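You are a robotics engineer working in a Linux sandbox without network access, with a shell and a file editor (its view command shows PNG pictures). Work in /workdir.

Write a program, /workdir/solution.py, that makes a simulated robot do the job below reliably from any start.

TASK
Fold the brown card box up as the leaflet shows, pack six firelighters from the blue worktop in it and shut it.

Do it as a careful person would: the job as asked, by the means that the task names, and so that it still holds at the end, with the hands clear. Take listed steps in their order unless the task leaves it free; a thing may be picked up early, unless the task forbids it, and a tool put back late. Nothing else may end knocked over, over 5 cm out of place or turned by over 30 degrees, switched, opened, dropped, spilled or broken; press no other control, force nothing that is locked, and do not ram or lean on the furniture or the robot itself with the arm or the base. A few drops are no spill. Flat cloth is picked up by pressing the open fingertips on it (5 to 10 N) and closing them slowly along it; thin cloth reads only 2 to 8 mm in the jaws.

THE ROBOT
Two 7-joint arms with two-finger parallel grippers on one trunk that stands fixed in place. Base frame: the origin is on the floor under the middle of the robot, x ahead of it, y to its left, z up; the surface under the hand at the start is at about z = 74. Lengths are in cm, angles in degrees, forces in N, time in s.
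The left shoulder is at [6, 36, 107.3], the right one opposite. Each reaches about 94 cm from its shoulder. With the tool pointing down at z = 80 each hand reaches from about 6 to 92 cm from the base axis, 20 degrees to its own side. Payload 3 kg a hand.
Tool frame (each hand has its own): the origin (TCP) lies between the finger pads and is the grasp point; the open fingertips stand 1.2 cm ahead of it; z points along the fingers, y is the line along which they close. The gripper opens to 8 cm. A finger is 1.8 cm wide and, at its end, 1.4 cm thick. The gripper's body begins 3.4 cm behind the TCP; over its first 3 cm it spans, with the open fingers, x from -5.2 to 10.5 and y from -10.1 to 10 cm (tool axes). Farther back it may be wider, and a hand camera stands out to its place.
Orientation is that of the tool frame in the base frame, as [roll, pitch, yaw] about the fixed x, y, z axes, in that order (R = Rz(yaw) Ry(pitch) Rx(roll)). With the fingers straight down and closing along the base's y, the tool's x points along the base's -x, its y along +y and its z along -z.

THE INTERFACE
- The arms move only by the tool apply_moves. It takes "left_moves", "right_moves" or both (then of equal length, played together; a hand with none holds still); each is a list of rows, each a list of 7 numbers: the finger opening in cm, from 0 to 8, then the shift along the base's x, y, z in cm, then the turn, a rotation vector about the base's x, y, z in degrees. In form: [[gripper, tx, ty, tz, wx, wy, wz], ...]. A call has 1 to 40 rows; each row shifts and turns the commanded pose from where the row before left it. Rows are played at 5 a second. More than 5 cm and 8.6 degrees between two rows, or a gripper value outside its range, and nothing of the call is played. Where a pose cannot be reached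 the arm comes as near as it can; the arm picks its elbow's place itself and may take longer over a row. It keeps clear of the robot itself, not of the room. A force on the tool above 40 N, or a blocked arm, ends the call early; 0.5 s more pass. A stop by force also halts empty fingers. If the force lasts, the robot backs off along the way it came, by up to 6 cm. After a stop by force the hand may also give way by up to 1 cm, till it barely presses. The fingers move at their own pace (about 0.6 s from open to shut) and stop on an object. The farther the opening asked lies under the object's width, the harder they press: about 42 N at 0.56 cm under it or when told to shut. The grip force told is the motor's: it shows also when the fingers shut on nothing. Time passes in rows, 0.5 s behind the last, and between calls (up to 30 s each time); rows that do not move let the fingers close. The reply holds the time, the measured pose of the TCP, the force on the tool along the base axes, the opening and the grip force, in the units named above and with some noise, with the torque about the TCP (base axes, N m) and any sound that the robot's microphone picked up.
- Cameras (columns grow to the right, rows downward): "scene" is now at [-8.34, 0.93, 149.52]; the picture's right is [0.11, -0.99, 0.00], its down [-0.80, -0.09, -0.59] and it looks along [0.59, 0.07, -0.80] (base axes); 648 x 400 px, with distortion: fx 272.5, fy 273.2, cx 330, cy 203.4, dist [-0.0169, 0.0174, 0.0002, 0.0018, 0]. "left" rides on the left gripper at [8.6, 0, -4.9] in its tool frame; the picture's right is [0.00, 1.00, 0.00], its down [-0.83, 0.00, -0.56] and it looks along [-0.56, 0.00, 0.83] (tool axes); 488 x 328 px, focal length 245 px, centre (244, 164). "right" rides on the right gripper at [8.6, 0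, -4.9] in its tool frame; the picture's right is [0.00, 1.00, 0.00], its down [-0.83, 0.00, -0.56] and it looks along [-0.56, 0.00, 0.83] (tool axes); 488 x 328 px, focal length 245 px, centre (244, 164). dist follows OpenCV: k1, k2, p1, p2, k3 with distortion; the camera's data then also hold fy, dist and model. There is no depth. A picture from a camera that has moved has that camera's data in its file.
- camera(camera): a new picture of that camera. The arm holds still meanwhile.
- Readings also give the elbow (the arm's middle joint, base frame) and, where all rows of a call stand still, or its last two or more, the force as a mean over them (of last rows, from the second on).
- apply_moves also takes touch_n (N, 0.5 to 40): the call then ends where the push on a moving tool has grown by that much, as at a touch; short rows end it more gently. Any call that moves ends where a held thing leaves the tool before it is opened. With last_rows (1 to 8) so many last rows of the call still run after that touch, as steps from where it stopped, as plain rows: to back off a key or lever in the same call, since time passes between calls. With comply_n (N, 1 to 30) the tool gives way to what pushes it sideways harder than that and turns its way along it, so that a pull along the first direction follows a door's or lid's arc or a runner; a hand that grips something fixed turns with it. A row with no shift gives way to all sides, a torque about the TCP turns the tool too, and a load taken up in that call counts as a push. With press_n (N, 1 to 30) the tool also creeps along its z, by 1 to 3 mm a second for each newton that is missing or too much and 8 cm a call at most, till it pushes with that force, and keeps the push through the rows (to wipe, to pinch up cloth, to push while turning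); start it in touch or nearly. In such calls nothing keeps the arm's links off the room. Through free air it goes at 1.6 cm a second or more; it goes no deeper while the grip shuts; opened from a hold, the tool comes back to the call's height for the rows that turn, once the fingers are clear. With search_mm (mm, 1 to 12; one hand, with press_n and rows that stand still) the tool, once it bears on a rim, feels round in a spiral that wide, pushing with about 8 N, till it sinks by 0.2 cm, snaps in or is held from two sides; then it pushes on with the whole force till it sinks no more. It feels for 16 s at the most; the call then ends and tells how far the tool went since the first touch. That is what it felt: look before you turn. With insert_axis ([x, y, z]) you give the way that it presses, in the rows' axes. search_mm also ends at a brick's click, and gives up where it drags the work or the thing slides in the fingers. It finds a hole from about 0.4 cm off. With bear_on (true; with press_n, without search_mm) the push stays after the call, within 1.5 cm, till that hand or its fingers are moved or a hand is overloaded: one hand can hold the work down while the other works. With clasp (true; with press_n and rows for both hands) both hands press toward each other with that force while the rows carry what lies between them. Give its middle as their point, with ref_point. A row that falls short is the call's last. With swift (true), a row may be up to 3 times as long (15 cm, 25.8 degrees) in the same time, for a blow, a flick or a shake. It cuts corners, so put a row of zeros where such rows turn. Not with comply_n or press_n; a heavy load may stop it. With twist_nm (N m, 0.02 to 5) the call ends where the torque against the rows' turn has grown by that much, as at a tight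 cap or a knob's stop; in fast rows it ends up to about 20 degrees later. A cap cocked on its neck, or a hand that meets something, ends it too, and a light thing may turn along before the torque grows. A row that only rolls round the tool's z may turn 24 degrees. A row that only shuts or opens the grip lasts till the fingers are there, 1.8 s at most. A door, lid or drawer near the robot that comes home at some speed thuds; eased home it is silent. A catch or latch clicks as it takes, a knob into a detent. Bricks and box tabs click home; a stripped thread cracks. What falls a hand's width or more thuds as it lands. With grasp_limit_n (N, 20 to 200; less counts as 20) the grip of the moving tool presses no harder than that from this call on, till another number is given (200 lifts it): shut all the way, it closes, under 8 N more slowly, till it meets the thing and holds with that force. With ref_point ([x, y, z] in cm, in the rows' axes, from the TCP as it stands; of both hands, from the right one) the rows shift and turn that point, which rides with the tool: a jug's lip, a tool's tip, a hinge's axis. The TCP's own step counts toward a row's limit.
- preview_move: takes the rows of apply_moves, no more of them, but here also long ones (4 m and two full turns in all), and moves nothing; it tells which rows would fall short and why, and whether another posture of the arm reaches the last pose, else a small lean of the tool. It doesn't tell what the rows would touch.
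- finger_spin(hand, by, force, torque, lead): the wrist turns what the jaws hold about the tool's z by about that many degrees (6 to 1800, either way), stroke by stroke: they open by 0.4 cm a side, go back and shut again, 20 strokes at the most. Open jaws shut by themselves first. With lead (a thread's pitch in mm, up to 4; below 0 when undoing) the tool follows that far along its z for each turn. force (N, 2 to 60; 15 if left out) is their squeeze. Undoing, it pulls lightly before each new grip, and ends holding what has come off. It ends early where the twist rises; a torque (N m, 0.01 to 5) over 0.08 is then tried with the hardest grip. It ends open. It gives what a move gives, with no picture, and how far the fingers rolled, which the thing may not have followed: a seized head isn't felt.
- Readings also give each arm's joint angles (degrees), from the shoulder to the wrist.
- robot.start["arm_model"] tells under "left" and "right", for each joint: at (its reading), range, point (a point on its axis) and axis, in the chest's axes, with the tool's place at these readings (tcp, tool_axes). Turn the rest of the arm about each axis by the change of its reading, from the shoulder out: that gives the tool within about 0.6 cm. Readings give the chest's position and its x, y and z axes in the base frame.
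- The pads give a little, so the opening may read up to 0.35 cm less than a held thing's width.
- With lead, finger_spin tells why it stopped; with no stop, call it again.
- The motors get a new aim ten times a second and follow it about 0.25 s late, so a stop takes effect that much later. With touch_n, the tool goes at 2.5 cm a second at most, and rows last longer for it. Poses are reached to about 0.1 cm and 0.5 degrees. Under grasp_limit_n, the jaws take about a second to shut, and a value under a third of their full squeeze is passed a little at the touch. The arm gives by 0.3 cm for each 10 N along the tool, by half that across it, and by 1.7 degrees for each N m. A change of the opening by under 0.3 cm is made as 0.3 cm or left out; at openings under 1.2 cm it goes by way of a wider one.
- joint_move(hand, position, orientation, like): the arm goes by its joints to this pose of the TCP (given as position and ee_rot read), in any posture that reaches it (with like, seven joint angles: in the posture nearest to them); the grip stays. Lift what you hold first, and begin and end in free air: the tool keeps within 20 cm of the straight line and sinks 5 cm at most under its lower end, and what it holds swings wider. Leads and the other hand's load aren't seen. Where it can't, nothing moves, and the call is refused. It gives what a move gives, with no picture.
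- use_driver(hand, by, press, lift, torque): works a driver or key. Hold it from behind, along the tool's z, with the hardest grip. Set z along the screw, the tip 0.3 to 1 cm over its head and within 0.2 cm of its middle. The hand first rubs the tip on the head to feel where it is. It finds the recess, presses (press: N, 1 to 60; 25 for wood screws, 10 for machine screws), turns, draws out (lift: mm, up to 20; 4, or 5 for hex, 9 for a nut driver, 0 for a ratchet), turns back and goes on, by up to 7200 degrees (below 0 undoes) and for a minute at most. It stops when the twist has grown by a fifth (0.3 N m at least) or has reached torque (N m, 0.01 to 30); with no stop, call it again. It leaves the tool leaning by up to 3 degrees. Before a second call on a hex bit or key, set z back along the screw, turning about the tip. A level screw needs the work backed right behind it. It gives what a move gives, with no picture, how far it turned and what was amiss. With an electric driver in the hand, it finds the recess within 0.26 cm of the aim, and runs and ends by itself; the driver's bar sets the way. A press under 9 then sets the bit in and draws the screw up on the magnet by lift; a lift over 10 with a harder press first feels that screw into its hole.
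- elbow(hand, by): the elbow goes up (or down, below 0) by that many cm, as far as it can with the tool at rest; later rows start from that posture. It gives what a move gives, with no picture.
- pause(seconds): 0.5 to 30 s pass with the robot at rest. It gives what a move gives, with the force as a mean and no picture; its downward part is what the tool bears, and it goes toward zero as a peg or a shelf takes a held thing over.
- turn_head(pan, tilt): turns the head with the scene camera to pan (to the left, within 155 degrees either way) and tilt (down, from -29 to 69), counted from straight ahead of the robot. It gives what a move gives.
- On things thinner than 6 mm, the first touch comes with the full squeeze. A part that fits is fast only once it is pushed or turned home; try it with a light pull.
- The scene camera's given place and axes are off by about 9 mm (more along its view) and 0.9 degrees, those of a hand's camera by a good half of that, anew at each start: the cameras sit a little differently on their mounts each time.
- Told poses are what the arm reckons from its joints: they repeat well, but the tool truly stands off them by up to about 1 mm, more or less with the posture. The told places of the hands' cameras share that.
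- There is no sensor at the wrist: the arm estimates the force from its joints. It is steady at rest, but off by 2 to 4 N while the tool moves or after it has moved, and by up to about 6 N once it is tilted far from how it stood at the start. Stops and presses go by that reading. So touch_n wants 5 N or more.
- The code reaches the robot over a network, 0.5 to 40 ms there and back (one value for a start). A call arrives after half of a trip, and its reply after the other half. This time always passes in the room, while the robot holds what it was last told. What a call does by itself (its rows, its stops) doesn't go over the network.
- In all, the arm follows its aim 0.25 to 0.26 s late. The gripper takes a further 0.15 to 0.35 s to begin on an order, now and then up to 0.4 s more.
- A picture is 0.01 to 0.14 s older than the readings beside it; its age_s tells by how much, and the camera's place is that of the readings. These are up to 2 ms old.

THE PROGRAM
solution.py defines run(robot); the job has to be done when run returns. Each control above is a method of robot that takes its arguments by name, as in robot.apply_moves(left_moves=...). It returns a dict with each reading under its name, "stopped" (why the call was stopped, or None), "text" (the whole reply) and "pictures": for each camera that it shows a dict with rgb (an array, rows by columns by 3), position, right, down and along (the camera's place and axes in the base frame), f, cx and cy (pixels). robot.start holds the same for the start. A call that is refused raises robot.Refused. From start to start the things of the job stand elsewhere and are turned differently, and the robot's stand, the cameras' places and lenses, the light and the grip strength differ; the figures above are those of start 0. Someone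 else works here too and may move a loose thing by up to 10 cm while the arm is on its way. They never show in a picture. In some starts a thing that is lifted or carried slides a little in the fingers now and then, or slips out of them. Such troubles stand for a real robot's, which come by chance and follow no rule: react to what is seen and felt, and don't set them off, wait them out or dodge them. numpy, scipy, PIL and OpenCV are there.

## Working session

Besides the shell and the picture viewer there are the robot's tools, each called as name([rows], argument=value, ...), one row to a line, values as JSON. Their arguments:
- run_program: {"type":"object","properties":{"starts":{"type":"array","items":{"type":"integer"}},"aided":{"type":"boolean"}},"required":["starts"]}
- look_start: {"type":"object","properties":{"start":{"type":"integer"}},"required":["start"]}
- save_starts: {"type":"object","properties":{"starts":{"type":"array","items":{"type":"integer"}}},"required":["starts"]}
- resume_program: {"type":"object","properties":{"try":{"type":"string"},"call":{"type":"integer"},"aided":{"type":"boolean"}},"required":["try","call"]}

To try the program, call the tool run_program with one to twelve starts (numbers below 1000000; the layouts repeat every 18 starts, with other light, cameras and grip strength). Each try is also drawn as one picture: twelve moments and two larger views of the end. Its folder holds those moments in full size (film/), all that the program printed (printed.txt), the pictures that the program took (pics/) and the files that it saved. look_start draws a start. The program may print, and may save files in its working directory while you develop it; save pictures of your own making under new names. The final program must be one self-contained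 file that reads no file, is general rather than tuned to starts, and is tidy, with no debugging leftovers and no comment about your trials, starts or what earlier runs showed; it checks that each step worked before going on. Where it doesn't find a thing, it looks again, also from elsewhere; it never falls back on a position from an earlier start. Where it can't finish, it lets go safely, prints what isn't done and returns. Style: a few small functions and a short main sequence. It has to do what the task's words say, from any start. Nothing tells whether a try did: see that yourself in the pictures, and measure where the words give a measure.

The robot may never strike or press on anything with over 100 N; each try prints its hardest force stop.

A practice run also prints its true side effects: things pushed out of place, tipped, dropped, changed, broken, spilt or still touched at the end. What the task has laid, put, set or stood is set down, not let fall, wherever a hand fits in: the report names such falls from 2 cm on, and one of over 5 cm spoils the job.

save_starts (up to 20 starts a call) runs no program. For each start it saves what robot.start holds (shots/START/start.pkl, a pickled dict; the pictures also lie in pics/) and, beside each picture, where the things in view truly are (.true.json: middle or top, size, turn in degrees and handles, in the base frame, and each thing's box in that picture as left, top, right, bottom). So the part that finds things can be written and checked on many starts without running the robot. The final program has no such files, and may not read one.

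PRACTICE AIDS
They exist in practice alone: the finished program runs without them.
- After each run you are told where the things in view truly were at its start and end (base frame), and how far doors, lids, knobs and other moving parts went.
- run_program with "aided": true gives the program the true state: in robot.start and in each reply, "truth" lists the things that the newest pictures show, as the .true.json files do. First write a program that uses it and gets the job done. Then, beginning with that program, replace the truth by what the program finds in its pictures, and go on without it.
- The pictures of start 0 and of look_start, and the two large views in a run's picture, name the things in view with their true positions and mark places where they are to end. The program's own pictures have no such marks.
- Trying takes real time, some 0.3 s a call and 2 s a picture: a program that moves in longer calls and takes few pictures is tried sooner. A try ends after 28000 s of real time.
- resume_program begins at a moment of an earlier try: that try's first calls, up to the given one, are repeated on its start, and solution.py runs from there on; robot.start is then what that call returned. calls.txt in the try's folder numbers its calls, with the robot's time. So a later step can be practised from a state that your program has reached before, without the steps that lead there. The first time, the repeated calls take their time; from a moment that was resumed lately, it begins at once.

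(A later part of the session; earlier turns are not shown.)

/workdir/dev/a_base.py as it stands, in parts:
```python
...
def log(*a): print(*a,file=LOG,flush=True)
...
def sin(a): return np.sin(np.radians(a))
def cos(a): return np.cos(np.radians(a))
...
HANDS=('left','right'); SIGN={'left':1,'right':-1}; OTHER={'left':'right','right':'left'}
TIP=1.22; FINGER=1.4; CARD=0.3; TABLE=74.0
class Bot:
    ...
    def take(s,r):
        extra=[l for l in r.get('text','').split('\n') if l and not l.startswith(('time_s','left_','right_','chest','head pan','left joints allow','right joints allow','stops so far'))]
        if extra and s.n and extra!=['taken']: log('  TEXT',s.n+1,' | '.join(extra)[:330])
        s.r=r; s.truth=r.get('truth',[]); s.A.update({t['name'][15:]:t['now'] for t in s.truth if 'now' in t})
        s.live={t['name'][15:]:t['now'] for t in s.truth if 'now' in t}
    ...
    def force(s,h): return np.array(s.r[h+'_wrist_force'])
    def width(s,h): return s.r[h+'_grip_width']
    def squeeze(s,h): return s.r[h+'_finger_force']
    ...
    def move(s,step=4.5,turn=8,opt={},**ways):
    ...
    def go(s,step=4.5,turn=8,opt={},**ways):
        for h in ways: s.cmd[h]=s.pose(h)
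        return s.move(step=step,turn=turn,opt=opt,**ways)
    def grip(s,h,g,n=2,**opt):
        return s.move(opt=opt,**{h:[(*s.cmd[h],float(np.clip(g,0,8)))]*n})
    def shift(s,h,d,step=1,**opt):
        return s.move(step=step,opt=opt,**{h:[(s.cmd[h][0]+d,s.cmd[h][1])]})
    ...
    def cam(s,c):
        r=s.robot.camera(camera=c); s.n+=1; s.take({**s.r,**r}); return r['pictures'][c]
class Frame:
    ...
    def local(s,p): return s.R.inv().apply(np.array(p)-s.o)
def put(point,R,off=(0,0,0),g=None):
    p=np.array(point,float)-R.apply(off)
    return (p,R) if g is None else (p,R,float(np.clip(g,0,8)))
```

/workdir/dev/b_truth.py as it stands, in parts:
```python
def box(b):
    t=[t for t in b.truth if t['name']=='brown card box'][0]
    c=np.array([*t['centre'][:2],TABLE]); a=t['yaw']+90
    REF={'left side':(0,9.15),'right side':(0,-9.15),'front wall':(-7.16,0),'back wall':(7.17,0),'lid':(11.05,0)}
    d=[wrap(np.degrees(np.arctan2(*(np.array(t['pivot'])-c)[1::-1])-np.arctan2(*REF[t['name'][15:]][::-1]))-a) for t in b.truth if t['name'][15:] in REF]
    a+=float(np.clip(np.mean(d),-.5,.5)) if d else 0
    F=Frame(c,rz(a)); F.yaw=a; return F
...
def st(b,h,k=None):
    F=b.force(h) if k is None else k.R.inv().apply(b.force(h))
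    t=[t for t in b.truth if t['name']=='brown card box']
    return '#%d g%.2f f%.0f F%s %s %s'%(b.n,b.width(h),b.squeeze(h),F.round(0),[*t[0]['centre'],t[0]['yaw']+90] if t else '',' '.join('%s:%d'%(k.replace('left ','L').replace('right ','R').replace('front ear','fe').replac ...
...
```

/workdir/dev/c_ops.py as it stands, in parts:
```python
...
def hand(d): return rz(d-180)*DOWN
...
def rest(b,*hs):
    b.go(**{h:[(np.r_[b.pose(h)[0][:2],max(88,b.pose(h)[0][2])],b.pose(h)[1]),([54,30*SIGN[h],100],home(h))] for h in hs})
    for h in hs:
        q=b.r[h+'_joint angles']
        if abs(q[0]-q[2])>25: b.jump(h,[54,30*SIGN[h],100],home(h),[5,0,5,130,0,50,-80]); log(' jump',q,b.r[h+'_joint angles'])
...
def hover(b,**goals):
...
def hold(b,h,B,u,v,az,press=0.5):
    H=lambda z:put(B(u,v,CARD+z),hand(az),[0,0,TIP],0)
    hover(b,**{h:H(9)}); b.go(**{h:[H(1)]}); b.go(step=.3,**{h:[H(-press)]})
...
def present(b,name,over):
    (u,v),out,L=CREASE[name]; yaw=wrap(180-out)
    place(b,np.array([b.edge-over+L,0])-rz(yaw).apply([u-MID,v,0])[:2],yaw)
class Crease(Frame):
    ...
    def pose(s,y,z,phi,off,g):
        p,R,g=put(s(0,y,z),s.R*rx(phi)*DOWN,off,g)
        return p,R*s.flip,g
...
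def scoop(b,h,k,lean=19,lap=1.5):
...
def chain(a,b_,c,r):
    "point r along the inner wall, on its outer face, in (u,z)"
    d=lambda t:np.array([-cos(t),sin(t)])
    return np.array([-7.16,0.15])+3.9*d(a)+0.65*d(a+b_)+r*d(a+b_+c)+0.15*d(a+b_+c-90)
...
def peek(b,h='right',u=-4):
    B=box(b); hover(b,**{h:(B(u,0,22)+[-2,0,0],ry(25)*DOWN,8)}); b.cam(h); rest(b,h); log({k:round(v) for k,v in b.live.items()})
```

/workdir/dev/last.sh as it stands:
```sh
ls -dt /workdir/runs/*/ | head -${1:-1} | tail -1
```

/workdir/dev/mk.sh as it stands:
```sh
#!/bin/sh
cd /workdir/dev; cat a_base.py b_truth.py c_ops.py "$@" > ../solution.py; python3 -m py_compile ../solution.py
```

View /workdir/pics/v.png

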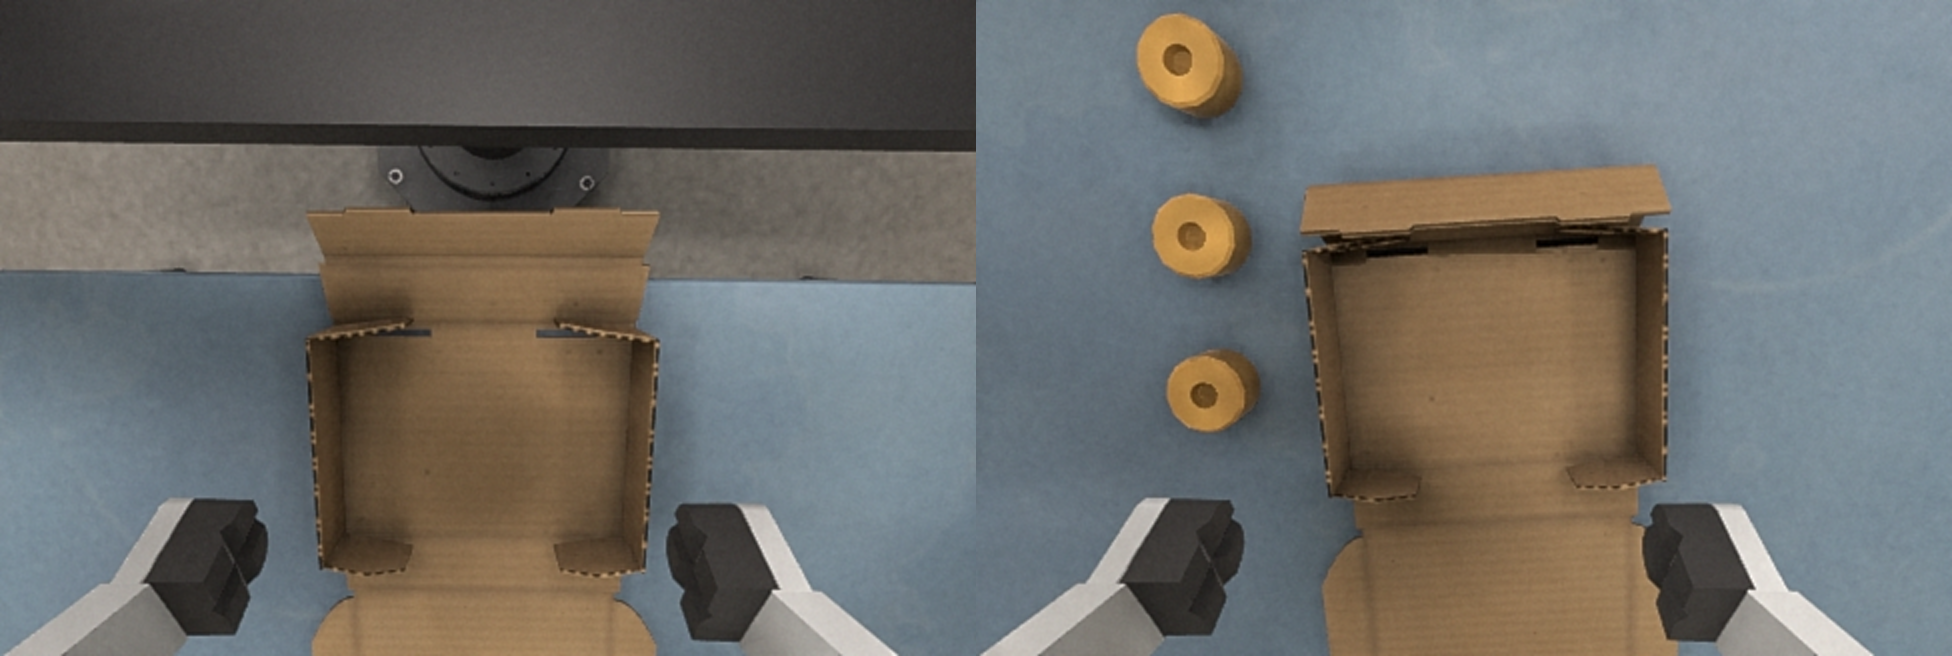

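```bash
cd /workdir; cat > dev/e22.py <<'EOF'
def roll(b,h='right',a0=(26,1,28)):
    B=box(b); o=OTHER[h]; a0=np.array(a0)
    hold(b,o,B,20,0,B.yaw+90*SIGN[o],0.6)
    R=hand(B.yaw+90*SIGN[h]); w=2.8; r=3.1
    P=lambda u,z,g=w:(B(u,0,z+TIP),R,g)
    lead=lambda q:P(q[0]-FINGER-w/2,q[1])
    trail=lambda q:P(q[0]-w/2,q[1])
    q=chain(*a0,r)-[1.5,0]
    hover(b,**{h:lead(q+[0,7])}); b.go(step=2,**{h:[lead(q)]})
    b.move(step=0.5,**{h:[lead(chain(*s,r)) for s in np.linspace(a0,[89,12,35],6)]}); log('  up',st(b,h,B))
    b.move(step=0.5,**{h:[lead(chain(*s,r)) for s in ([91,25,40],[91,35,45],[91,42,48])]+[trail(chain(*s,r-FINGER+0.1)) for s in ([91,50,58],[91,55,68],[90,60,78])]}); log('  over',st(b,h,B))
    J=lambda w,z:P(-7.31+w/2,z,w)
    b.go(**{o:[(b.pose(o)[0]+[0,0,8],b.pose(o)[1])]}); log('  free',st(b,h,B))
    for w_,z in ((2.6,2.8),(2.3,2.5),(2.0,2.2),(2.0,1.9),(1.7,1.6),(1.4,1.4),(1.1,1.2),(0.5,1.0)):
        b.move(step=0.15,**{h:[J(w_,z)]}); log('  ',w_,z,st(b,h,B))
    b.grip(h,0,3); log('  hard',st(b,h,B))
    b.grip(h,4); log('  open',st(b,h,B)); b.shift(h,[0,0,8],step=3); log('  up',st(b,h,B))
def run(robot):
    b=Bot(robot); b.edge=22.6; b.cam('scene'); b.handle=((0,-9.15),90); b.mute=['back ear']
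    roll(b)
    rest(b,*HANDS); peek(b); b.cam('scene')
EOF
dev/mk.sh e22.py
```

```text
(no output)
```

resume_program(try="runs/037_start1", call=284, aided=true)

```text
start 1: the program ran to its end; ended at 1097 s after 25 calls; force stops 0; side effects: none; picture: runs/038_start1/film.png
truly, at the start (base frame, cm): brown card box middle [46.3, -0.4, 74.1], turned -125.0 degrees; firelighter middle [37.2, 35.0, 75.3], turned -6.0 degrees; brown card box inside top [46.5, -0.5, 74.3], turned -125.0 degrees; firelighter middle [37.4, 24.2, 75.3], turned -78.0 degrees; firelighter middle [58.5, -30.3, 75.3], turned 84.0 degrees; firelighter middle [50.2, -28.5, 75.3], turned 168.0 degrees; firelighter middle [32.3, -26.0, 75.3], turned 84.0 degrees; firelighter middle [45.2, 28.1, 75.3], turned 3.0 degrees; brown card box right lid wing middle [55.3, -19.0, 74.1], turned to 0.0 degrees (shut 90.0, open 0.0); brown card box right back ear middle [47.4, -14.6, 74.1], turned to 0.0 degrees (shut 90.0, open 0.0); brown card box left front ear middle [45.0, 14.0, 74.1], turned to 0.0 degrees (shut 90.0, open 0.0); brown card box left side middle [52.7, 8.8, 74.1], turned to 0.0 degrees (shut 90.0, open 0.0); brown card box lid middle [60.9, -10.5, 74.1], turned to 0.0 degrees (shut 90.0, open 0.0); brown card box lid flap middle [67.6, -15.1, 74.1], turned to 0.0 degrees (shut 90.0, open 0.0); brown card box left back ear middle [60.1, 3.6, 74.1], turned to 0.0 degrees (shut 90.0, open 0.0); brown card box back wall middle [53.8, -5.6, 74.1], turned to -0.0 degrees (shut 90.0, open 0.0)
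truly, at the end (base frame, cm): brown card box middle [35.3, -0.1, 74.2], turned -90.0 degrees; firelighter middle [36.5, 43.9, 75.3], turned -6.0 degrees; brown card box inside top [35.5, -0.1, 74.3], turned -90.0 degrees; firelighter middle [45.6, 43.9, 75.3], turned 2.0 degrees; firelighter middle [54.6, 44.1, 75.3], turned -77.0 degrees; firelighter middle [36.6, -44.1, 75.3], turned 84.0 degrees; firelighter middle [45.6, -44.1, 75.3], turned 168.0 degrees; firelighter middle [54.6, -44.1, 75.3], turned 84.0 degrees; brown card box right lid wing middle [53.4, -10.2, 74.2], turned to 0.4 degrees (shut 90.0, open 0.0); brown card box left lid wing middle [53.3, 10.1, 74.2], turned to 0.5 degrees (shut 90.0, open 0.0); brown card box right back ear middle [42.6, -7.1, 76.2], turned to 80.9 degrees (shut 90.0, open 0.0); brown card box left back ear middle [42.5, 6.9, 76.2], turned to 81.7 degrees (shut 90.0, open 0.0); brown card box right side middle [35.4, -9.4, 76.1], turned to 87.6 degrees (shut 90.0, open 0.0); brown card box left side middle [35.3, 9.1, 76.1], turned to 87.4 degrees (shut 90.0, open 0.0); brown card box lid middle [53.1, -0.1, 74.2], turned to 0.0 degrees (shut 90.0, open 0.0); brown card box lid flap middle [61.2, 0.0, 74.2], turned to 0.1 degrees (shut 90.0, open 0.0)
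truly, parts that move: brown card box right lid wing turns from 90 (shut) to 0 (open) degrees: 0 at the start, 0 to 0.4 on the way, 0.4 at the end; brown card box right back ear turns from 90 (shut) to 0 (open) degrees: 0 at the start, -29.3 to 138.3 on the way, 80.9 at the end; brown card box left front ear turns from 90 (shut) to 0 (open) degrees: 0 at the start, -27.8 to 140.9 on the way, 84.7 at the end; brown card box left side turns from 90 (shut) to 0 (open) degrees: 0 at the start, 0 to 147.9 on the way, 87.4 at the end; brown card box lid turns from 90 (shut) to 0 (open) degrees: 0 at the start, 0 to 1 on the way, 0 at the end; brown card box lid flap turns from 90 (shut) to 0 (open) degrees: 0 at the start, 0 to 0.1 on the way, 0.1 at the end; brown card box left back ear turns from 90 (shut) to 0 (open) degrees: 0 at the start, -27.8 to 139.8 on the way, 81.7 at the end; brown card box back wall turns from 90 (shut) to 0 (open) degrees: -0 at the start, -0.5 to 0.4 on the way, -0 at the end
```

```bash
cd /workdir; cat $(dev/last.sh)/log.txt
```

```text
  up #7 g2.74 f0 F[-3.  1.  2.] [34.9, -0.1, 74.1, 1.0] front:89 inner:41 Lfe:89 Rfe:89 wall top:7
  over #8 g2.77 f0 F[2. 0. 9.] [34.9, -0.1, 74.1, 1.0] front:87 inner:69 Lfe:90 Rfe:90 wall top:62
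  free #9 g2.77 f0 F[1. 0. 8.] [34.9, -0.1, 74.2, 1.0] front:86 inner:68 Lfe:89 Rfe:89 Rside:85 wall top:63
   2.6 2.8 #10 g2.62 f5 F[-1. -1.  7.] [34.9, -0.1, 74.1, 1.0] front:90 inner:68 Lfe:93 Rfe:93 Rside:85 wall top:64
  TEXT 11 stopped in row 3 (right hand): the held thing left the tool; the commanded pose is now the measured one
   2.3 2.5 #11 g2.23 f4 F[ 1. -0.  3.] [35.0, -0.1, 74.1, 0.0] front:90 inner:77 Lfe:93 Rfe:93 Rside:86 wall top:64
  TEXT 12 stopped in row 4 (right hand): the held thing left the tool; the commanded pose is now the measured one
   2.0 2.2 #12 g2.07 f2 F[ 0. -0.  3.] [35.1, 0.0, 74.1, 0.0] front:87 inner:89 Lfe:89 Rfe:89 Rside:87 wall top:61
   2.0 1.9 #13 g2.02 f2 F[-1. -0.  6.] [35.0, -0.1, 74.2, 0.0] front:88 inner:93 Lfe:89 Rfe:89 Rside:87 wall top:64
   1.7 1.6 #14 g1.65 f3 F[-0. -0.  4.] [34.9, -0.1, 74.2, 0.0] front:88 inner:101 Lfe:89 Rfe:89 Rside:87 wall top:65
  TEXT 15 stopped in row 2 (right hand): the held thing left the tool; the commanded pose is now the measured one
   1.4 1.4 #15 g1.33 f3 F[-1. -0.  4.] [35.0, -0.1, 74.1, 0.0] front:89 inner:106 Lfe:90 Rfe:90 Rside:87 wall top:66
  TEXT 16 stopped in row 3 (right hand): the held thing left the tool; the commanded pose is now the measured one
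   1.1 1.2 #16 g1.05 f2 F[-0. -1.  4.] [34.9, -0.1, 74.2, 0.0] front:90 inner:111 Lfe:90 Rfe:90 Rside:88 wall top:67
   0.5 1.0 #17 g0.92 f32 F[ 1. -4. 11.] [34.7, -0.1, 74.2, 0.0] front:90 inner:112 Lfe:90 Rfe:90 Rside:88 wall top:68
  hard #18 g0.92 f33 F[ 1. -3. 12.] [34.7, -0.1, 74.2, 0.0] front:90 inner:112 Lfe:90 Rfe:90 Rside:88 wall top:68
  open #19 g4.01 f0 F[-0. -1.  1.] [35.2, -0.1, 74.2, 0.0] front:53 inner:63 Lfe:85 Rfe:85 Rside:88 wall top:38
  up #20 g4.01 f0 F[-0. -1.  1.] [35.3, -0.1, 74.2, 0.0] front:52 inner:63 Lfe:85 Rfe:85 wall top:38
{'right lid wing': 0, 'left lid wing': 0, 'right back ear': 81, 'left back ear': 82, 'right side': 88, 'left side': 87, 'lid': 0, 'lid flap': 0}
```

```bash
cd /workdir; cat > dev/e22.py <<'EOF'
def until(b,n=6,**kw):
    for i in range(n):
        g=dict(b.g)
        if not b.move(**kw): return
def roll(b,h='right',a0=(26,1,28)):
    B=box(b); o=OTHER[h]; a0=np.array(a0); v=-3.5*SIGN[o]
    hold(b,o,B,20,0,B.yaw+90*SIGN[o],0.6)
    R=hand(B.yaw+90*SIGN[h]); w=2.8; r=3.1
    P=lambda u,z,g=w:(B(u,v,z+TIP),R,g)
    lead=lambda q:P(q[0]-FINGER-w/2,q[1])
    trail=lambda q:P(q[0]-w/2,q[1])
    q=chain(*a0,r)-[1.5,0]
    hover(b,**{h:lead(q+[0,7])}); b.go(step=2,**{h:[lead(q)]})
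    b.move(step=0.5,**{h:[lead(chain(*s,r)) for s in np.linspace(a0,[89,12,35],6)]}); log('  up',st(b,h,B))
    b.move(step=0.5,**{h:[lead(chain(*s,r)) for s in ([91,25,40],[91,35,45],[91,42,48])]+[trail(chain(*s,r-FINGER+0.1)) for s in ([91,50,58],[91,55,68],[90,60,78])]}); log('  over',st(b,h,B))
    J=lambda w,z:P(-7.31+w/2,z,w)
    b.go(**{o:[(b.pose(o)[0]+[0,0,8],b.pose(o)[1])]}); log('  free',st(b,h,B))
    for w_,z in ((2.8,2.2),(2.0,1.6),(1.1,1.2)):
        until(b,step=0.3,**{h:[J(w_,z)]}); log('  ',w_,z,st(b,h,B))
    Q=lambda z:(B(-6.0,7.3*SIGN[o],z+TIP),hand(B.yaw+90*SIGN[o]),0)
    hover(b,**{o:Q(11)}); b.go(step=2,**{o:[Q(5)]})
    for z in (4.5,4.3,4.1,3.9,3.7,3.5):
        b.move(step=.2,**{o:[Q(z)]}); log('  press',z,st(b,o,B),b.width(h),b.squeeze(h))
    b.grip(h,0,3,grasp_limit_n=200); log('  hard',st(b,h,B))
    b.go(**{o:[Q(11)]})
    b.grip(h,4); log('  open',st(b,h,B)); b.shift(h,[0,0,8],step=3); log('  up',st(b,h,B))
def run(robot):
    b=Bot(robot); b.edge=22.6; b.cam('scene'); b.handle=((0,-9.15),90); b.mute=['back ear']
    roll(b)
    rest(b,*HANDS); peek(b); b.cam('scene')
EOF
dev/mk.sh e22.py
```

```text
(no output)
```

resume_program(try="runs/037_start1", call=284, aided=true)

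```text
start 1: the program ran to its end; ended at 1101 s after 29 calls; force stops 0; side effects: none; picture: runs/039_start1/film.png
truly, at the start (base frame, cm): brown card box middle [46.3, -0.4, 74.1], turned -125.0 degrees; firelighter middle [37.2, 35.0, 75.3], turned -6.0 degrees; brown card box inside top [46.5, -0.5, 74.3], turned -125.0 degrees; firelighter middle [37.4, 24.2, 75.3], turned -78.0 degrees; firelighter middle [58.5, -30.3, 75.3], turned 84.0 degrees; firelighter middle [50.2, -28.5, 75.3], turned 168.0 degrees; firelighter middle [32.3, -26.0, 75.3], turned 84.0 degrees; firelighter middle [45.2, 28.1, 75.3], turned 3.0 degrees; brown card box right lid wing middle [55.3, -19.0, 74.1], turned to 0.0 degrees (shut 90.0, open 0.0); brown card box right back ear middle [47.4, -14.6, 74.1], turned to 0.0 degrees (shut 90.0, open 0.0); brown card box left front ear middle [45.0, 14.0, 74.1], turned to 0.0 degrees (shut 90.0, open 0.0); brown card box left side middle [52.7, 8.8, 74.1], turned to 0.0 degrees (shut 90.0, open 0.0); brown card box lid middle [60.9, -10.5, 74.1], turned to 0.0 degrees (shut 90.0, open 0.0); brown card box lid flap middle [67.6, -15.1, 74.1], turned to 0.0 degrees (shut 90.0, open 0.0); brown card box left back ear middle [60.1, 3.6, 74.1], turned to 0.0 degrees (shut 90.0, open 0.0); brown card box back wall middle [53.8, -5.6, 74.1], turned to -0.0 degrees (shut 90.0, open 0.0)
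truly, at the end (base frame, cm): brown card box middle [35.5, -0.2, 74.2], turned -89.0 degrees; firelighter middle [36.5, 43.9, 75.3], turned -6.0 degrees; brown card box inside top [35.7, -0.2, 74.3], turned -89.0 degrees; firelighter middle [45.6, 43.9, 75.3], turned 2.0 degrees; firelighter middle [54.6, 44.1, 75.3], turned -77.0 degrees; firelighter middle [36.6, -44.1, 75.3], turned 84.0 degrees; firelighter middle [45.6, -44.1, 75.3], turned 168.0 degrees; firelighter middle [54.6, -44.1, 75.3], turned 84.0 degrees; brown card box left lid wing middle [53.3, 10.3, 74.2], turned to 0.5 degrees (shut 90.0, open 0.0); brown card box right lid wing middle [53.7, -10.0, 74.2], turned to 0.4 degrees (shut 90.0, open 0.0); brown card box right back ear middle [42.8, -7.1, 76.2], turned to 80.9 degrees (shut 90.0, open 0.0); brown card box left back ear middle [42.6, 7.0, 76.2], turned to 81.8 degrees (shut 90.0, open 0.0); brown card box right side middle [35.7, -9.4, 76.1], turned to 87.6 degrees (shut 90.0, open 0.0); brown card box left side middle [35.4, 9.1, 76.1], turned to 87.4 degrees (shut 90.0, open 0.0); brown card box lid middle [53.3, 0.1, 74.2], turned to -0.0 degrees (shut 90.0, open 0.0); brown card box lid flap middle [61.4, 0.3, 74.2], turned to 0.1 degrees (shut 90.0, open 0.0)
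truly, parts that move: brown card box right lid wing turns from 90 (shut) to 0 (open) degrees: 0 at the start, 0 to 0.4 on the way, 0.4 at the end; brown card box right back ear turns from 90 (shut) to 0 (open) degrees: 0 at the start, 0 to 81.1 on the way, 80.9 at the end; brown card box left front ear turns from 90 (shut) to 0 (open) degrees: 0 at the start, 0 to 89.9 on the way, 84.9 at the end; brown card box left side turns from 90 (shut) to 0 (open) degrees: 0 at the start, 0 to 87.6 on the way, 87.4 at the end; brown card box lid turns from 90 (shut) to 0 (open) degrees: 0 at the start, 0 to 0 on the way, -0 at the end; brown card box lid flap turns from 90 (shut) to 0 (open) degrees: 0 at the start, 0 to 0.1 on the way, 0.1 at the end; brown card box left back ear turns from 90 (shut) to 0 (open) degrees: 0 at the start, 0 to 81.9 on the way, 81.8 at the end; brown card box back wall turns from 90 (shut) to 0 (open) degrees: -0 at the start, -0 to -0 on the way, -0 at the end
```

```bash
cd /workdir; cat $(dev/last.sh)/log.txt
```

```text
  up #7 g2.75 f0 F[-1.  1.  4.] [34.9, -0.2, 74.1, 1.0] front:86 inner:43 Rfe:89 wall top:8
  over #8 g2.77 f1 F[ 1. -2.  8.] [34.9, -0.2, 74.1, 1.0] front:87 inner:120 Rfe:89 Rside:85 wall top:12
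  free #9 g2.77 f1 F[ 1. -1.  8.] [34.9, -0.2, 74.1, 1.0] front:87 inner:121 Lfe:89 Rfe:89 Rside:85 wall top:11
   2.8 2.2 #10 g2.79 f1 F[-0.  1.  5.] [34.9, -0.2, 74.1, 1.0] front:89 inner:128 Lfe:89 Rfe:89 Rside:86 wall top:9
   2.0 1.6 #11 g2.06 f6 F[ 1. -2. 13.] [34.8, -0.2, 74.1, 1.0] front:91 inner:130 Lfe:90 Rfe:90 Rside:86 wall top:21
   1.1 1.2 #12 g1.31 f15 F[-1. -2. 14.] [34.6, -0.2, 74.1, 0.0] front:91 inner:126 Lfe:90 Rfe:90 Rside:87 wall top:43
  press 4.5 #15 g0.00 f29 F[1. 2. 6.] [34.7, -0.2, 74.2, 0.0] front:91 inner:122 Lfe:90 Lside:87 Rfe:90 Rside:87 wall top:50 1.17 6.1
  press 4.3 #16 g0.00 f30 F[ 0.  2. 11.] [34.7, -0.2, 74.2, 0.0] front:91 inner:122 Lfe:90 Lside:87 Rfe:90 Rside:87 wall top:51 1.16 5.4
  TEXT 17 stopped in row 1 (right hand): the held thing left the tool; the commanded pose is now the measured one
  press 4.1 #17 g0.00 f30 F[1. 1. 5.] [34.8, -0.2, 74.2, 1.0] front:91 inner:122 Lfe:90 Lside:88 Rfe:90 Rside:88 wall top:57 0.88 38.7
  press 3.9 #18 g0.00 f30 F[-1.  2. 17.] [34.8, -0.2, 74.2, 1.0] front:91 inner:121 Lfe:90 Lside:88 Rfe:90 Rside:88 wall top:58 0.88 38.2
  press 3.7 #19 g0.00 f29 F[-1.  4. 22.] [34.8, -0.2, 74.2, 0.0] front:91 inner:121 Lfe:90 Lside:88 Rfe:90 Rside:88 wall top:58 0.88 38.5
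  press 3.5 #20 g0.00 f29 F[-1.  5. 26.] [34.7, -0.2, 74.2, 0.0] front:91 inner:120 Lfe:90 Lside:88 Rfe:90 Rside:88 wall top:59 0.88 38.3
  hard #21 g0.88 f37 F[1. 1. 2.] [34.7, -0.2, 74.2, 0.0] front:91 inner:120 Lfe:90 Lside:88 Rfe:90 Rside:88 wall top:59
  open #23 g3.98 f0 F[-0. -1.  1.] [35.2, -0.1, 74.2, 1.0] front:55 inner:74 Lfe:85 Lside:88 Rfe:86 Rside:88 wall top:32
  up #24 g3.98 f0 F[-1. -0.  1.] [35.5, -0.2, 74.2, 1.0] front:52 inner:74 Lfe:85 Lside:87 Rfe:85 Rside:88 wall top:32
{'left lid wing': 0, 'right lid wing': 0, 'right back ear': 81, 'left back ear': 82, 'right side': 88, 'left side': 87, 'lid': 0, 'lid flap': 0}
```

```bash
cd /workdir; cat > dev/e22.py <<'EOF'
def until(b,n=6,**kw):
    for i in range(n):
        if not b.move(**kw): return
def bear(b,h,N,n=5):
    b.move(opt=dict(press_n=N,bear_on=True),**{h:[(*b.cmd[h],b.g[h])]*n})
def roll(b,h='right',a0=(26,1,28)):
    B=box(b); o=OTHER[h]; a0=np.array(a0); v=-3.5*SIGN[o]
    hold(b,o,B,20,0,B.yaw+90*SIGN[o],0.6)
    R=hand(B.yaw+90*SIGN[h]); w=2.8; r=3.1
    P=lambda u,z,g=w:(B(u,v,z+TIP),R,g)
    lead=lambda q:P(q[0]-FINGER-w/2,q[1])
    trail=lambda q:P(q[0]-w/2,q[1])
    q=chain(*a0,r)-[1.5,0]
    hover(b,**{h:lead(q+[0,7])}); b.go(step=2,**{h:[lead(q)]})
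    b.move(step=0.5,**{h:[lead(chain(*s,r)) for s in np.linspace(a0,[89,12,35],6)]}); log('  up',st(b,h,B))
    b.move(step=0.5,**{h:[lead(chain(*s,r)) for s in ([91,25,40],[91,35,45],[91,42,48])]+[trail(chain(*s,r-FINGER+0.1)) for s in ([91,50,58],[91,55,68],[90,60,78])]}); log('  over',st(b,h,B))
    J=lambda w,z:P(-7.31+w/2,z,w)
    b.go(**{o:[(b.pose(o)[0]+[0,0,8],b.pose(o)[1])]}); log('  free',st(b,h,B))
    for w_,z in ((2.8,2.2),(2.0,1.6),(1.3,1.2),(2.0,1.2)):
        until(b,step=0.3,**{h:[J(w_,z)]}); log('  ',w_,z,st(b,h,B))
    Q=lambda z:(B(-6.0,7.3*SIGN[o],z+TIP),hand(B.yaw+90*SIGN[o]),0)
    hover(b,**{o:Q(11)}); b.go(step=2,**{o:[Q(4.9)]})
    for N in (10,20,30):
        bear(b,o,N,8); log('  press',N,st(b,o,B),b.width(h),b.squeeze(h),B.local(b.pose(o)[0]))
    for w_ in (1.6,1.3,0):
        until(b,step=0.3,**{h:[J(max(w_,0.95),1.2)[:2]+(w_,)]*2}); log('  ',w_,st(b,h,B),b.force(o))
    b.grip(h,0,3,grasp_limit_n=200); log('  hard',st(b,h,B))
    b.go(**{o:[Q(11)]})
    b.grip(h,4); log('  open',st(b,h,B)); b.shift(h,[0,0,8],step=3); log('  up',st(b,h,B))
def run(robot):
    b=Bot(robot); b.edge=22.6; b.cam('scene'); b.handle=((0,-9.15),90); b.mute=['back ear']
    roll(b)
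    rest(b,*HANDS); peek(b); b.cam('scene')
EOF
dev/mk.sh e22.py
```

```text
(no output)
```

resume_program(try="runs/037_start1", call=284, aided=true)

```text
start 1: the program ran to its end; ended at 1108 s after 32 calls; force stops 0; side effects: none; picture: runs/040_start1/film.png
truly, at the start (base frame, cm): brown card box middle [46.3, -0.4, 74.1], turned -125.0 degrees; firelighter middle [37.2, 35.0, 75.3], turned -6.0 degrees; brown card box inside top [46.5, -0.5, 74.3], turned -125.0 degrees; firelighter middle [37.4, 24.2, 75.3], turned -78.0 degrees; firelighter middle [58.5, -30.3, 75.3], turned 84.0 degrees; firelighter middle [50.2, -28.5, 75.3], turned 168.0 degrees; firelighter middle [32.3, -26.0, 75.3], turned 84.0 degrees; firelighter middle [45.2, 28.1, 75.3], turned 3.0 degrees; brown card box right lid wing middle [55.3, -19.0, 74.1], turned to 0.0 degrees (shut 90.0, open 0.0); brown card box right back ear middle [47.4, -14.6, 74.1], turned to 0.0 degrees (shut 90.0, open 0.0); brown card box left front ear middle [45.0, 14.0, 74.1], turned to 0.0 degrees (shut 90.0, open 0.0); brown card box left side middle [52.7, 8.8, 74.1], turned to 0.0 degrees (shut 90.0, open 0.0); brown card box lid middle [60.9, -10.5, 74.1], turned to 0.0 degrees (shut 90.0, open 0.0); brown card box lid flap middle [67.6, -15.1, 74.1], turned to 0.0 degrees (shut 90.0, open 0.0); brown card box left back ear middle [60.1, 3.6, 74.1], turned to 0.0 degrees (shut 90.0, open 0.0); brown card box back wall middle [53.8, -5.6, 74.1], turned to -0.0 degrees (shut 90.0, open 0.0)
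truly, at the end (base frame, cm): brown card box middle [35.6, -0.2, 74.2], turned -89.0 degrees; firelighter middle [36.5, 43.9, 75.3], turned -6.0 degrees; brown card box inside top [35.8, -0.2, 74.3], turned -89.0 degrees; firelighter middle [45.6, 43.9, 75.3], turned 2.0 degrees; firelighter middle [54.6, 44.1, 75.3], turned -77.0 degrees; firelighter middle [36.6, -44.1, 75.3], turned 84.0 degrees; firelighter middle [45.6, -44.1, 75.3], turned 168.0 degrees; firelighter middle [54.6, -44.1, 75.3], turned 84.0 degrees; brown card box left lid wing middle [53.5, 10.2, 74.2], turned to 0.5 degrees (shut 90.0, open 0.0); brown card box right lid wing middle [53.7, -10.1, 74.2], turned to 0.4 degrees (shut 90.0, open 0.0); brown card box right back ear middle [42.9, -7.2, 76.2], turned to 80.8 degrees (shut 90.0, open 0.0); brown card box left back ear middle [42.7, 6.9, 76.2], turned to 81.7 degrees (shut 90.0, open 0.0); brown card box right side middle [35.7, -9.4, 76.1], turned to 87.3 degrees (shut 90.0, open 0.0); brown card box left side middle [35.5, 9.1, 76.1], turned to 87.3 degrees (shut 90.0, open 0.0); brown card box lid middle [53.4, 0.0, 74.2], turned to 0.0 degrees (shut 90.0, open 0.0); brown card box lid flap middle [61.5, 0.1, 74.2], turned to 0.1 degrees (shut 90.0, open 0.0)
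truly, parts that move: brown card box right lid wing turns from 90 (shut) to 0 (open) degrees: 0 at the start, 0 to 0.4 on the way, 0.4 at the end; brown card box right back ear turns from 90 (shut) to 0 (open) degrees: 0 at the start, 0 to 81.1 on the way, 80.8 at the end; brown card box left front ear turns from 90 (shut) to 0 (open) degrees: 0 at the start, 0 to 90 on the way, 84.8 at the end; brown card box left side turns from 90 (shut) to 0 (open) degrees: 0 at the start, 0 to 87.6 on the way, 87.3 at the end; brown card box lid turns from 90 (shut) to 0 (open) degrees: 0 at the start, 0 to 0 on the way, 0 at the end; brown card box lid flap turns from 90 (shut) to 0 (open) degrees: 0 at the start, 0 to 0.1 on the way, 0.1 at the end; brown card box left back ear turns from 90 (shut) to 0 (open) degrees: 0 at the start, 0 to 81.9 on the way, 81.7 at the end; brown card box back wall turns from 90 (shut) to 0 (open) degrees: -0 at the start, -0 to -0 on the way, -0 at the end
```

```bash
cd /workdir; cat $(dev/last.sh)/log.txt
```

```text
  up #7 g2.74 f0 F[-3.  0.  3.] [35.0, -0.2, 74.1, 1.0] front:87 inner:43 Rfe:89 wall top:8
  over #8 g2.77 f0 F[ 1. -1.  7.] [35.0, -0.2, 74.1, 1.0] front:86 inner:110 Rfe:89 Rside:85 wall top:23
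  free #9 g2.77 f0 F[ 0. -1.  7.] [34.9, -0.2, 74.1, 1.0] front:86 inner:111 Lfe:89 Rfe:89 Rside:85 wall top:22
   2.8 2.2 #10 g2.81 f2 F[ 0. -0.  6.] [34.9, -0.2, 74.1, 1.0] front:89 inner:119 Lfe:89 Rfe:89 Rside:86 wall top:20
  TEXT 11 stopped in row 3 (right hand): the held thing left the tool; the commanded pose is now the measured one
   2.0 1.6 #12 g2.11 f10 F[-1.  1.  5.] [34.8, -0.2, 74.2, 0.0] front:91 inner:129 Lfe:90 Rfe:90 Rside:86 wall top:25
   1.3 1.2 #13 g1.51 f17 F[ 2. -1. 12.] [34.8, -0.2, 74.2, 0.0] front:91 inner:127 Lfe:90 Rfe:90 Rside:87 wall top:37
   2.0 1.2 #14 g2.07 f3 F[-2. -0.  5.] [34.8, -0.2, 74.2, 0.0] front:90 inner:127 Lfe:90 Rfe:90 Rside:87 wall top:30
  press 10 #17 g0.00 f30 F[-0.  3. 11.] [34.8, -0.2, 74.2, 0.0] front:90 inner:126 Lfe:90 Lside:87 Rfe:90 Rside:87 wall top:31 2.06 2.9 [-6.02  7.21  5.83]
  press 20 #18 g0.00 f29 F[-2.  6. 19.] [34.8, -0.2, 74.2, 0.0] front:91 inner:123 Lfe:90 Lside:87 Rfe:90 Rside:87 wall top:36 2.02 1.9 [-5.93  7.21  5.82]
  TEXT 19 stopped in row 6 (right hand): the held thing left the tool; the commanded pose is now the measured one
  press 30 #19 g0.00 f29 F[0. 2. 6.] [34.9, -0.2, 74.2, 0.0] front:90 inner:110 Lfe:90 Lside:87 Rfe:90 Rside:87 wall top:51 2.02 0.8 [-5.81  7.2   5.74]
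   1.6 #20 g1.72 f1 F[2. 1. 3.] [34.9, -0.2, 74.2, 0.0] front:90 inner:116 Lfe:90 Lside:87 Rfe:90 Rside:87 wall top:51 [-1.3  2.1  7. ]
   1.3 #21 g1.17 f7 F[-0. -0.  2.] [34.9, -0.2, 74.2, 0.0] front:91 inner:122 Lfe:90 Lside:87 Rfe:90 Rside:87 wall top:52 [1.7 1.  4.7]
   0 #22 g0.88 f38 F[ 1. -0.  2.] [34.9, -0.2, 74.2, 0.0] front:91 inner:122 Lfe:90 Lside:87 Rfe:90 Rside:87 wall top:57 [1.4 0.4 4.2]
  hard #23 g0.88 f38 F[ 1. -0.  2.] [34.9, -0.2, 74.2, 0.0] front:91 inner:122 Lfe:90 Lside:87 Rfe:90 Rside:87 wall top:57
  open #25 g3.98 f0 F[1. 0. 1.] [35.3, -0.2, 74.2, 0.0] front:54 inner:74 Lfe:85 Lside:87 Rfe:85 Rside:87 wall top:29
  up #26 g3.98 f0 F[-0.  0.  0.] [35.6, -0.2, 74.2, 1.0] front:52 inner:74 Lfe:85 Lside:87 Rfe:85 Rside:87 wall top:29
 jump [-9.3, -5.7, 16.5, 136.2, 2.3, 49.5, -84.2] [7.1, -5.6, 0.1, 136.2, 0.2, 49.5, -82.7]
{'left lid wing': 0, 'right lid wing': 0, 'right back ear': 81, 'left back ear': 82, 'right side': 87, 'left side': 87, 'lid': 0, 'lid flap': 0}
```

```bash
cd /workdir
cat > dev/e23.py <<'EOF'
def until(b,n=6,**kw):
    for i in range(n):
        if not b.move(**kw): return
def bear(b,h,N,n=5):
    for i in range(3):
        if not b.move(opt=dict(press_n=N,bear_on=True),**{h:[(*b.cmd[h],b.g[h])]*n}): return
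def joints(a,b_,c):
    d=lambda t:np.array([-cos(t),sin(t)])
    pb=np.array([-7.16,0.15])+3.9*d(a); return pb,pb+0.65*d(a+b_),d(a+b_+c)
def front(b,h='right'):
    present(b,'inner wall',2.8); B=box(b); o=OTHER[h]; sg=SIGN[o]; v=-5.5*sg
    k=Crease(B,'inner wall',h); k.o=k.o+B.R.apply([0,v,0]); k0=k.o.copy()
    s=scoop(b,h,k); log('shift',k.o-k0,box(b).o-B.o); B=box(b)
    H=lambda z:put(B(-1,-v,CARD+z),hand(B.yaw+90*sg),[0,0,TIP],0)
    hover(b,**{o:H(9)}); b.go(step=3,**{o:[H(0.8)]}); bear(b,o,18,8); log(' hold',st(b,o,B))
    K=Crease(B,'inner wall',h); K.o=B(0,v,0)
    def G(a,b_,c,r,g):
        pb,pc,d=joints(a,b_,c); q=pc+(r+TIP)*d
        return K.pose(-q[0],q[1],a+b_+c-90,[0,0,0],g)
    r=s-TIP
    log(' start err',G(6,12,53,r,0)[0]-b.cmd[h][0])
    for S in (((20,10,45),(35,9,35)),((50,8,25),(65,6,15),(80,3,5))):
        b.move(step=0.4,turn=3,**{h:[G(*x,r,0) for x in S]}); log('  ',S[-1],st(b,h,B),b.force(o))
    b.grip(h,1.3); log('  loose',st(b,h,B))
    b.move(step=0.5,**{h:[G(80,3,5,-0.4,1.3)]}); log('  slid',st(b,h,B))
    b.grip(h,0,3); log('  clamp',st(b,h,B))
    for S in (((80,15,5),(80,30,5)),((72,50,5),(64,62,5)),((54,72,5),(42,85,5))):
        b.move(step=0.4,turn=4,**{h:[G(*x,-0.4,0) for x in S]}); log('  ',S[-1],st(b,h,B),b.force(o))
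    b.take(b.robot.pause(seconds=6))
    b.move(step=0.4,turn=4,**{h:[G(44,50,5,-0.4,0)]}); log('  back',st(b,h,B))
    b.grip(h,3); b.go(**{h:[G(44,50,5,5.5,3)]}); log('  off',st(b,h,B))
    a0=np.array([b.A[n] for n in ('front wall','wall top','inner wall')])
    R=hand(B.yaw+90*SIGN[h]); w=2.8; r=2.6
    P=lambda u,z,g=w:(B(u,v,z+TIP),R,g)
    lead=lambda q:P(q[0]-FINGER-w/2,q[1])
    trail=lambda q:P(q[0]-w/2,q[1])
    q=chain(*a0,r)-[1.5,0]
    b.go(**{h:[lead(q+[0,4])]}); b.go(step=2,**{h:[lead(q)]})
    b.move(step=0.5,**{h:[lead(chain(*s,r)) for s in np.linspace(a0,[89,62,25],6)]}); log('  up',st(b,h,B))
    for s in ([90,72,35],[90,80,45],[90,85,55]):
        b.move(step=0.5,**{h:[trail(chain(*s,r-FINGER+0.4))]}); log('  ',s,st(b,h,B))
    J=lambda w,z,g=None:P(-7.31+w/2,z,w if g is None else g)
    for w_,z,g in ((2.8,2.0,None),(2.0,1.6,None),(1.3,1.2,None),(0.95,0.8,0)):
        until(b,step=0.3,**{h:[J(w_,z,g)]}); log('  ',w_,z,st(b,h,B))
    b.grip(h,0,3,grasp_limit_n=200); log('  hard',st(b,h,B))
    b.grip(h,4); log('  open',st(b,h,B)); b.shift(h,[0,0,8],step=3); log('  up',st(b,h,B))
def run(robot):
    b=Bot(robot); b.edge=22.6; b.cam('scene'); b.handle=((0,-9.15),90); b.mute=['back ear']
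    front(b)
    rest(b,*HANDS); peek(b); b.cam('scene')
EOF
dev/mk.sh e23.py
```

```text
(no output)
```

resume_program(try="runs/037_start1", call=258, aided=true)

```text
start 1: the program ran to its end; ended at 1078 s after 41 calls; force stops 1, the hardest at 40 N; side effects: none; picture: runs/041_start1/film.png
truly, at the start (base frame, cm): brown card box middle [46.3, -0.4, 74.1], turned -125.0 degrees; firelighter middle [37.2, 35.0, 75.3], turned -6.0 degrees; brown card box inside top [46.5, -0.5, 74.3], turned -125.0 degrees; firelighter middle [37.4, 24.2, 75.3], turned -78.0 degrees; firelighter middle [58.5, -30.3, 75.3], turned 84.0 degrees; firelighter middle [50.2, -28.5, 75.3], turned 168.0 degrees; firelighter middle [32.3, -26.0, 75.3], turned 84.0 degrees; firelighter middle [45.2, 28.1, 75.3], turned 3.0 degrees; brown card box right lid wing middle [55.3, -19.0, 74.1], turned to 0.0 degrees (shut 90.0, open 0.0); brown card box right back ear middle [47.4, -14.6, 74.1], turned to 0.0 degrees (shut 90.0, open 0.0); brown card box left front ear middle [45.0, 14.0, 74.1], turned to 0.0 degrees (shut 90.0, open 0.0); brown card box left side middle [52.7, 8.8, 74.1], turned to 0.0 degrees (shut 90.0, open 0.0); brown card box lid middle [60.9, -10.5, 74.1], turned to 0.0 degrees (shut 90.0, open 0.0); brown card box lid flap middle [67.6, -15.1, 74.1], turned to 0.0 degrees (shut 90.0, open 0.0); brown card box left back ear middle [60.1, 3.6, 74.1], turned to 0.0 degrees (shut 90.0, open 0.0); brown card box back wall middle [53.8, -5.6, 74.1], turned to -0.0 degrees (shut 90.0, open 0.0)
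truly, at the end (base frame, cm): brown card box middle [39.9, -0.5, 74.2], turned -88.0 degrees; firelighter middle [36.5, 43.9, 75.3], turned -6.0 degrees; brown card box inside top [40.0, -0.5, 74.3], turned -88.0 degrees; firelighter middle [45.6, 43.9, 75.3], turned 2.0 degrees; firelighter middle [54.6, 44.1, 75.3], turned -77.0 degrees; firelighter middle [36.6, -44.1, 75.3], turned 84.0 degrees; firelighter middle [45.6, -44.1, 75.3], turned 168.0 degrees; firelighter middle [54.6, -44.1, 75.3], turned 84.0 degrees; brown card box left lid wing middle [57.4, 10.4, 74.2], turned to 0.6 degrees (shut 90.0, open 0.0); brown card box right lid wing middle [58.2, -9.9, 74.2], turned to 0.4 degrees (shut 90.0, open 0.0); brown card box right back ear middle [47.3, -7.3, 76.2], turned to 80.8 degrees (shut 90.0, open 0.0); brown card box left back ear middle [46.7, 6.9, 76.3], turned to 81.7 degrees (shut 90.0, open 0.0); brown card box right side middle [40.2, -9.8, 76.1], turned to 87.2 degrees (shut 90.0, open 0.0); brown card box left side middle [39.5, 8.8, 76.1], turned to 85.4 degrees (shut 90.0, open 0.0); brown card box right front ear middle [33.0, -7.6, 76.2], turned to 82.4 degrees (shut 90.0, open 0.0); brown card box lid middle [57.6, 0.2, 74.2], turned to 0.0 degrees (shut 90.0, open 0.0)
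truly, parts that move: brown card box right lid wing turns from 90 (shut) to 0 (open) degrees: 0 at the start, 0 to 0.4 on the way, 0.4 at the end; brown card box right back ear turns from 90 (shut) to 0 (open) degrees: 0 at the start, -29.3 to 138.3 on the way, 80.8 at the end; brown card box left front ear turns from 90 (shut) to 0 (open) degrees: 0 at the start, -27.8 to 140.9 on the way, 67.3 at the end; brown card box left side turns from 90 (shut) to 0 (open) degrees: 0 at the start, 0 to 147.9 on the way, 85.4 at the end; brown card box lid turns from 90 (shut) to 0 (open) degrees: 0 at the start, 0 to 1 on the way, 0 at the end; brown card box lid flap turns from 90 (shut) to 0 (open) degrees: 0 at the start, 0 to 0.1 on the way, 0.1 at the end; brown card box left back ear turns from 90 (shut) to 0 (open) degrees: 0 at the start, -27.8 to 139.8 on the way, 81.7 at the end; brown card box back wall turns from 90 (shut) to 0 (open) degrees: -0 at the start, -0.5 to 1.6 on the way, -0 at the end
```

```bash
cd /workdir; cat $(dev/last.sh)/log.txt
```

```text
 down #4 g5.36 f0 F[-1.  1.  5.] [35.1, 0.1, 74.2, 0.0] Lfe:83 Lside:87 Rfe:83 Rside:88
 shut #5 g3.26 f18 F[-0.  5. 15.] [35.9, -0.1, 74.2, -1.0] inner:9 Lfe:82 Lside:87 Rfe:83 Rside:88
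  rise #6 g0.42 f15 F[ 0. -2.  2.] [35.3, -0.1, 74.2, 0.0] front:5 inner:44 Lfe:82 Lside:87 Rfe:83 Rside:88 wall top:14
 clamp #7 g0.24 f38 F[ 1. -0.  3.] [35.0, 0.0, 74.2, 0.0] front:4 inner:52 Lfe:82 Lside:87 Rfe:83 Rside:88 wall top:14
shift [-0.34  0.   -0.  ] [0. 0. 0.]
 hold #10 g0.00 f30 F[-3.  5. 19.] [34.9, -0.1, 74.1, 0.0] front:3 inner:55 Lfe:82 Lside:87 Rfe:83 wall top:12
 start err [0.37 0.05 0.21]
   (35, 9, 35) #11 g0.24 f38 F[-5. -5. -0.] [35.1, -0.1, 74.2, 0.0] front:33 inner:40 Lfe:82 Lside:87 Rfe:83 wall top:7 [-0.9  5.5 18.2]
   (80, 3, 5) #12 g0.36 f38 F[-30. -12.  -0.] [36.5, 0.1, 74.8, 5.0] back:2 front:39 inner:40 Lfe:82 Lside:87 Rfe:83 wall top:6 [28.6  5.  17.6]
  loose #13 g1.56 f8 F[-17.  -6.  -1.] [36.4, 0.1, 74.9, 5.0] front:40 inner:39 Lfe:83 Lside:87 Rfe:83 wall top:5
  slid #14 g1.63 f11 F[-22.  -8.  13.] [36.3, 0.3, 74.1, 5.0] front:33 inner:47 Lfe:83 Lside:87 Rfe:83 wall top:8
  clamp #15 g0.42 f38 F[-24.  -9.  10.] [36.7, 0.7, 74.1, 8.0] front:32 inner:46 Lfe:83 Lside:87 Rfe:83 wall top:8
   (80, 30, 5) #16 g1.33 f38 F[-28. -12.  11.] [36.8, 0.8, 74.1, 8.0] front:32 inner:47 Lfe:83 Lside:87 Rfe:83 wall top:7 [23.5 10.2 20. ]
  TEXT 17 right hand out of reach, approached as far as the arm can: row 1 (row 1: the arm would meet the other arm; short by 0.1 cm and 4.0 degrees)
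OFF 17 right [-0.32 -0.32  0.58] 16.9
   (64, 62, 5) #17 g1.33 f38 F[-29. -11.  11.] [36.9, 0.8, 74.1, 8.0] front:32 inner:47 Lfe:83 Lside:87 Rfe:83 wall top:7 [23.6  9.8 17.6]
OFF 18 right [ 0.39 -0.2   0.76] 17.0
   (42, 85, 5) #18 g1.14 f38 F[-11.  -8.  11.] [36.7, 0.7, 74.1, 8.0] front:21 inner:62 Lfe:83 Lside:87 Rfe:83 wall top:9 [17.3 10.9 17.8]
OFF 19 right [ 0.36 -0.17  0.91] 15.4
  back #19 g0.41 f38 F[-12. -11.   8.] [36.3, 0.6, 74.1, 7.0] front:28 inner:50 Lfe:83 Lside:87 Rfe:83 wall top:8
OFF 20 right [0.74 0.   0.64] 16.2
  off #21 g2.99 f0 F[-0. -1.  2.] [36.1, 0.5, 74.1, 7.0] front:18 inner:35 Lfe:83 Lside:87 Rfe:83
  TEXT 24 stopped in row 17 (left hand): the force on the tool passed its limit at 40 N (the readings are from after the stop); the commanded pose is now the measured one
  up #24 g2.84 f0 F[-0. -0.  1.] [36.9, 1.0, 74.2, 11.0] front:30 inner:44 Lfe:83 Lside:87 Rfe:83 wall top:4
   [90, 72, 35] #25 g2.86 f0 F[ 0. -1.  3.] [40.2, 2.0, 74.2, 15.0] front:14 inner:32 Lfe:82 Lside:87 Rfe:82 Rside:87
   [90, 80, 45] #26 g2.86 f0 F[ 1. -1.  2.] [40.2, 2.0, 74.2, 15.0] front:14 inner:32 Lfe:82 Lside:87 Rfe:82
   [90, 85, 55] #27 g2.86 f0 F[ 1. -1.  2.] [40.2, 2.0, 74.1, 15.0] front:14 inner:32 Lfe:82 Lside:87 Rfe:82
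   2.8 2.0 #28 g2.86 f0 F[-1.  0.  2.] [40.6, 2.1, 74.1, 16.0] front:14 inner:32 Lfe:82 Lside:87 Rfe:82 Rside:87
   2.0 1.6 #29 g2.01 f2 F[ 0. -1.  4.] [40.3, 1.5, 74.2, 13.0] front:8 inner:43 Lfe:82 Lside:87 Rfe:82 Rside:87 wall top:4
   1.3 1.2 #30 g1.17 f6 F[1. 1. 6.] [40.0, 0.8, 74.2, 9.0] front:2 inner:59 Lfe:82 Lside:87 Rfe:82 Rside:87 wall top:8
   0.95 0.8 #31 g0.42 f10 F[ 4. -0. 14.] [39.7, -0.3, 74.2, 3.0] inner:81 Lfe:75 Lside:86 Rfe:82 Rside:87 wall top:5
  hard #32 g0.41 f10 F[ 3.  0. 12.] [39.7, -0.3, 74.2, 3.0] inner:82 Lfe:75 Lside:86 Rfe:82 Rside:87 wall top:5
  open #33 g4.03 f0 F[-1. -1.  2.] [39.8, -0.5, 74.2, 2.0] front:9 inner:42 Lfe:68 Lside:86 Rfe:82 Rside:87
  up #34 g4.03 f0 F[ 0. -0.  1.] [39.9, -0.5, 74.2, 2.0] front:14 inner:42 Lfe:67 Lside:85 Rfe:82 Rside:87
 jump [-35.6, -7.7, 42.3, 136.5, 6.9, 49.2, -87.8] [7.2, -5.7, 0.0, 136.6, 0.0, 49.0, -83.0]
{'left lid wing': 1, 'right lid wing': 0, 'right back ear': 81, 'left back ear': 82, 'right side': 87, 'left side': 85, 'right front ear': 82, 'lid': 0}
```

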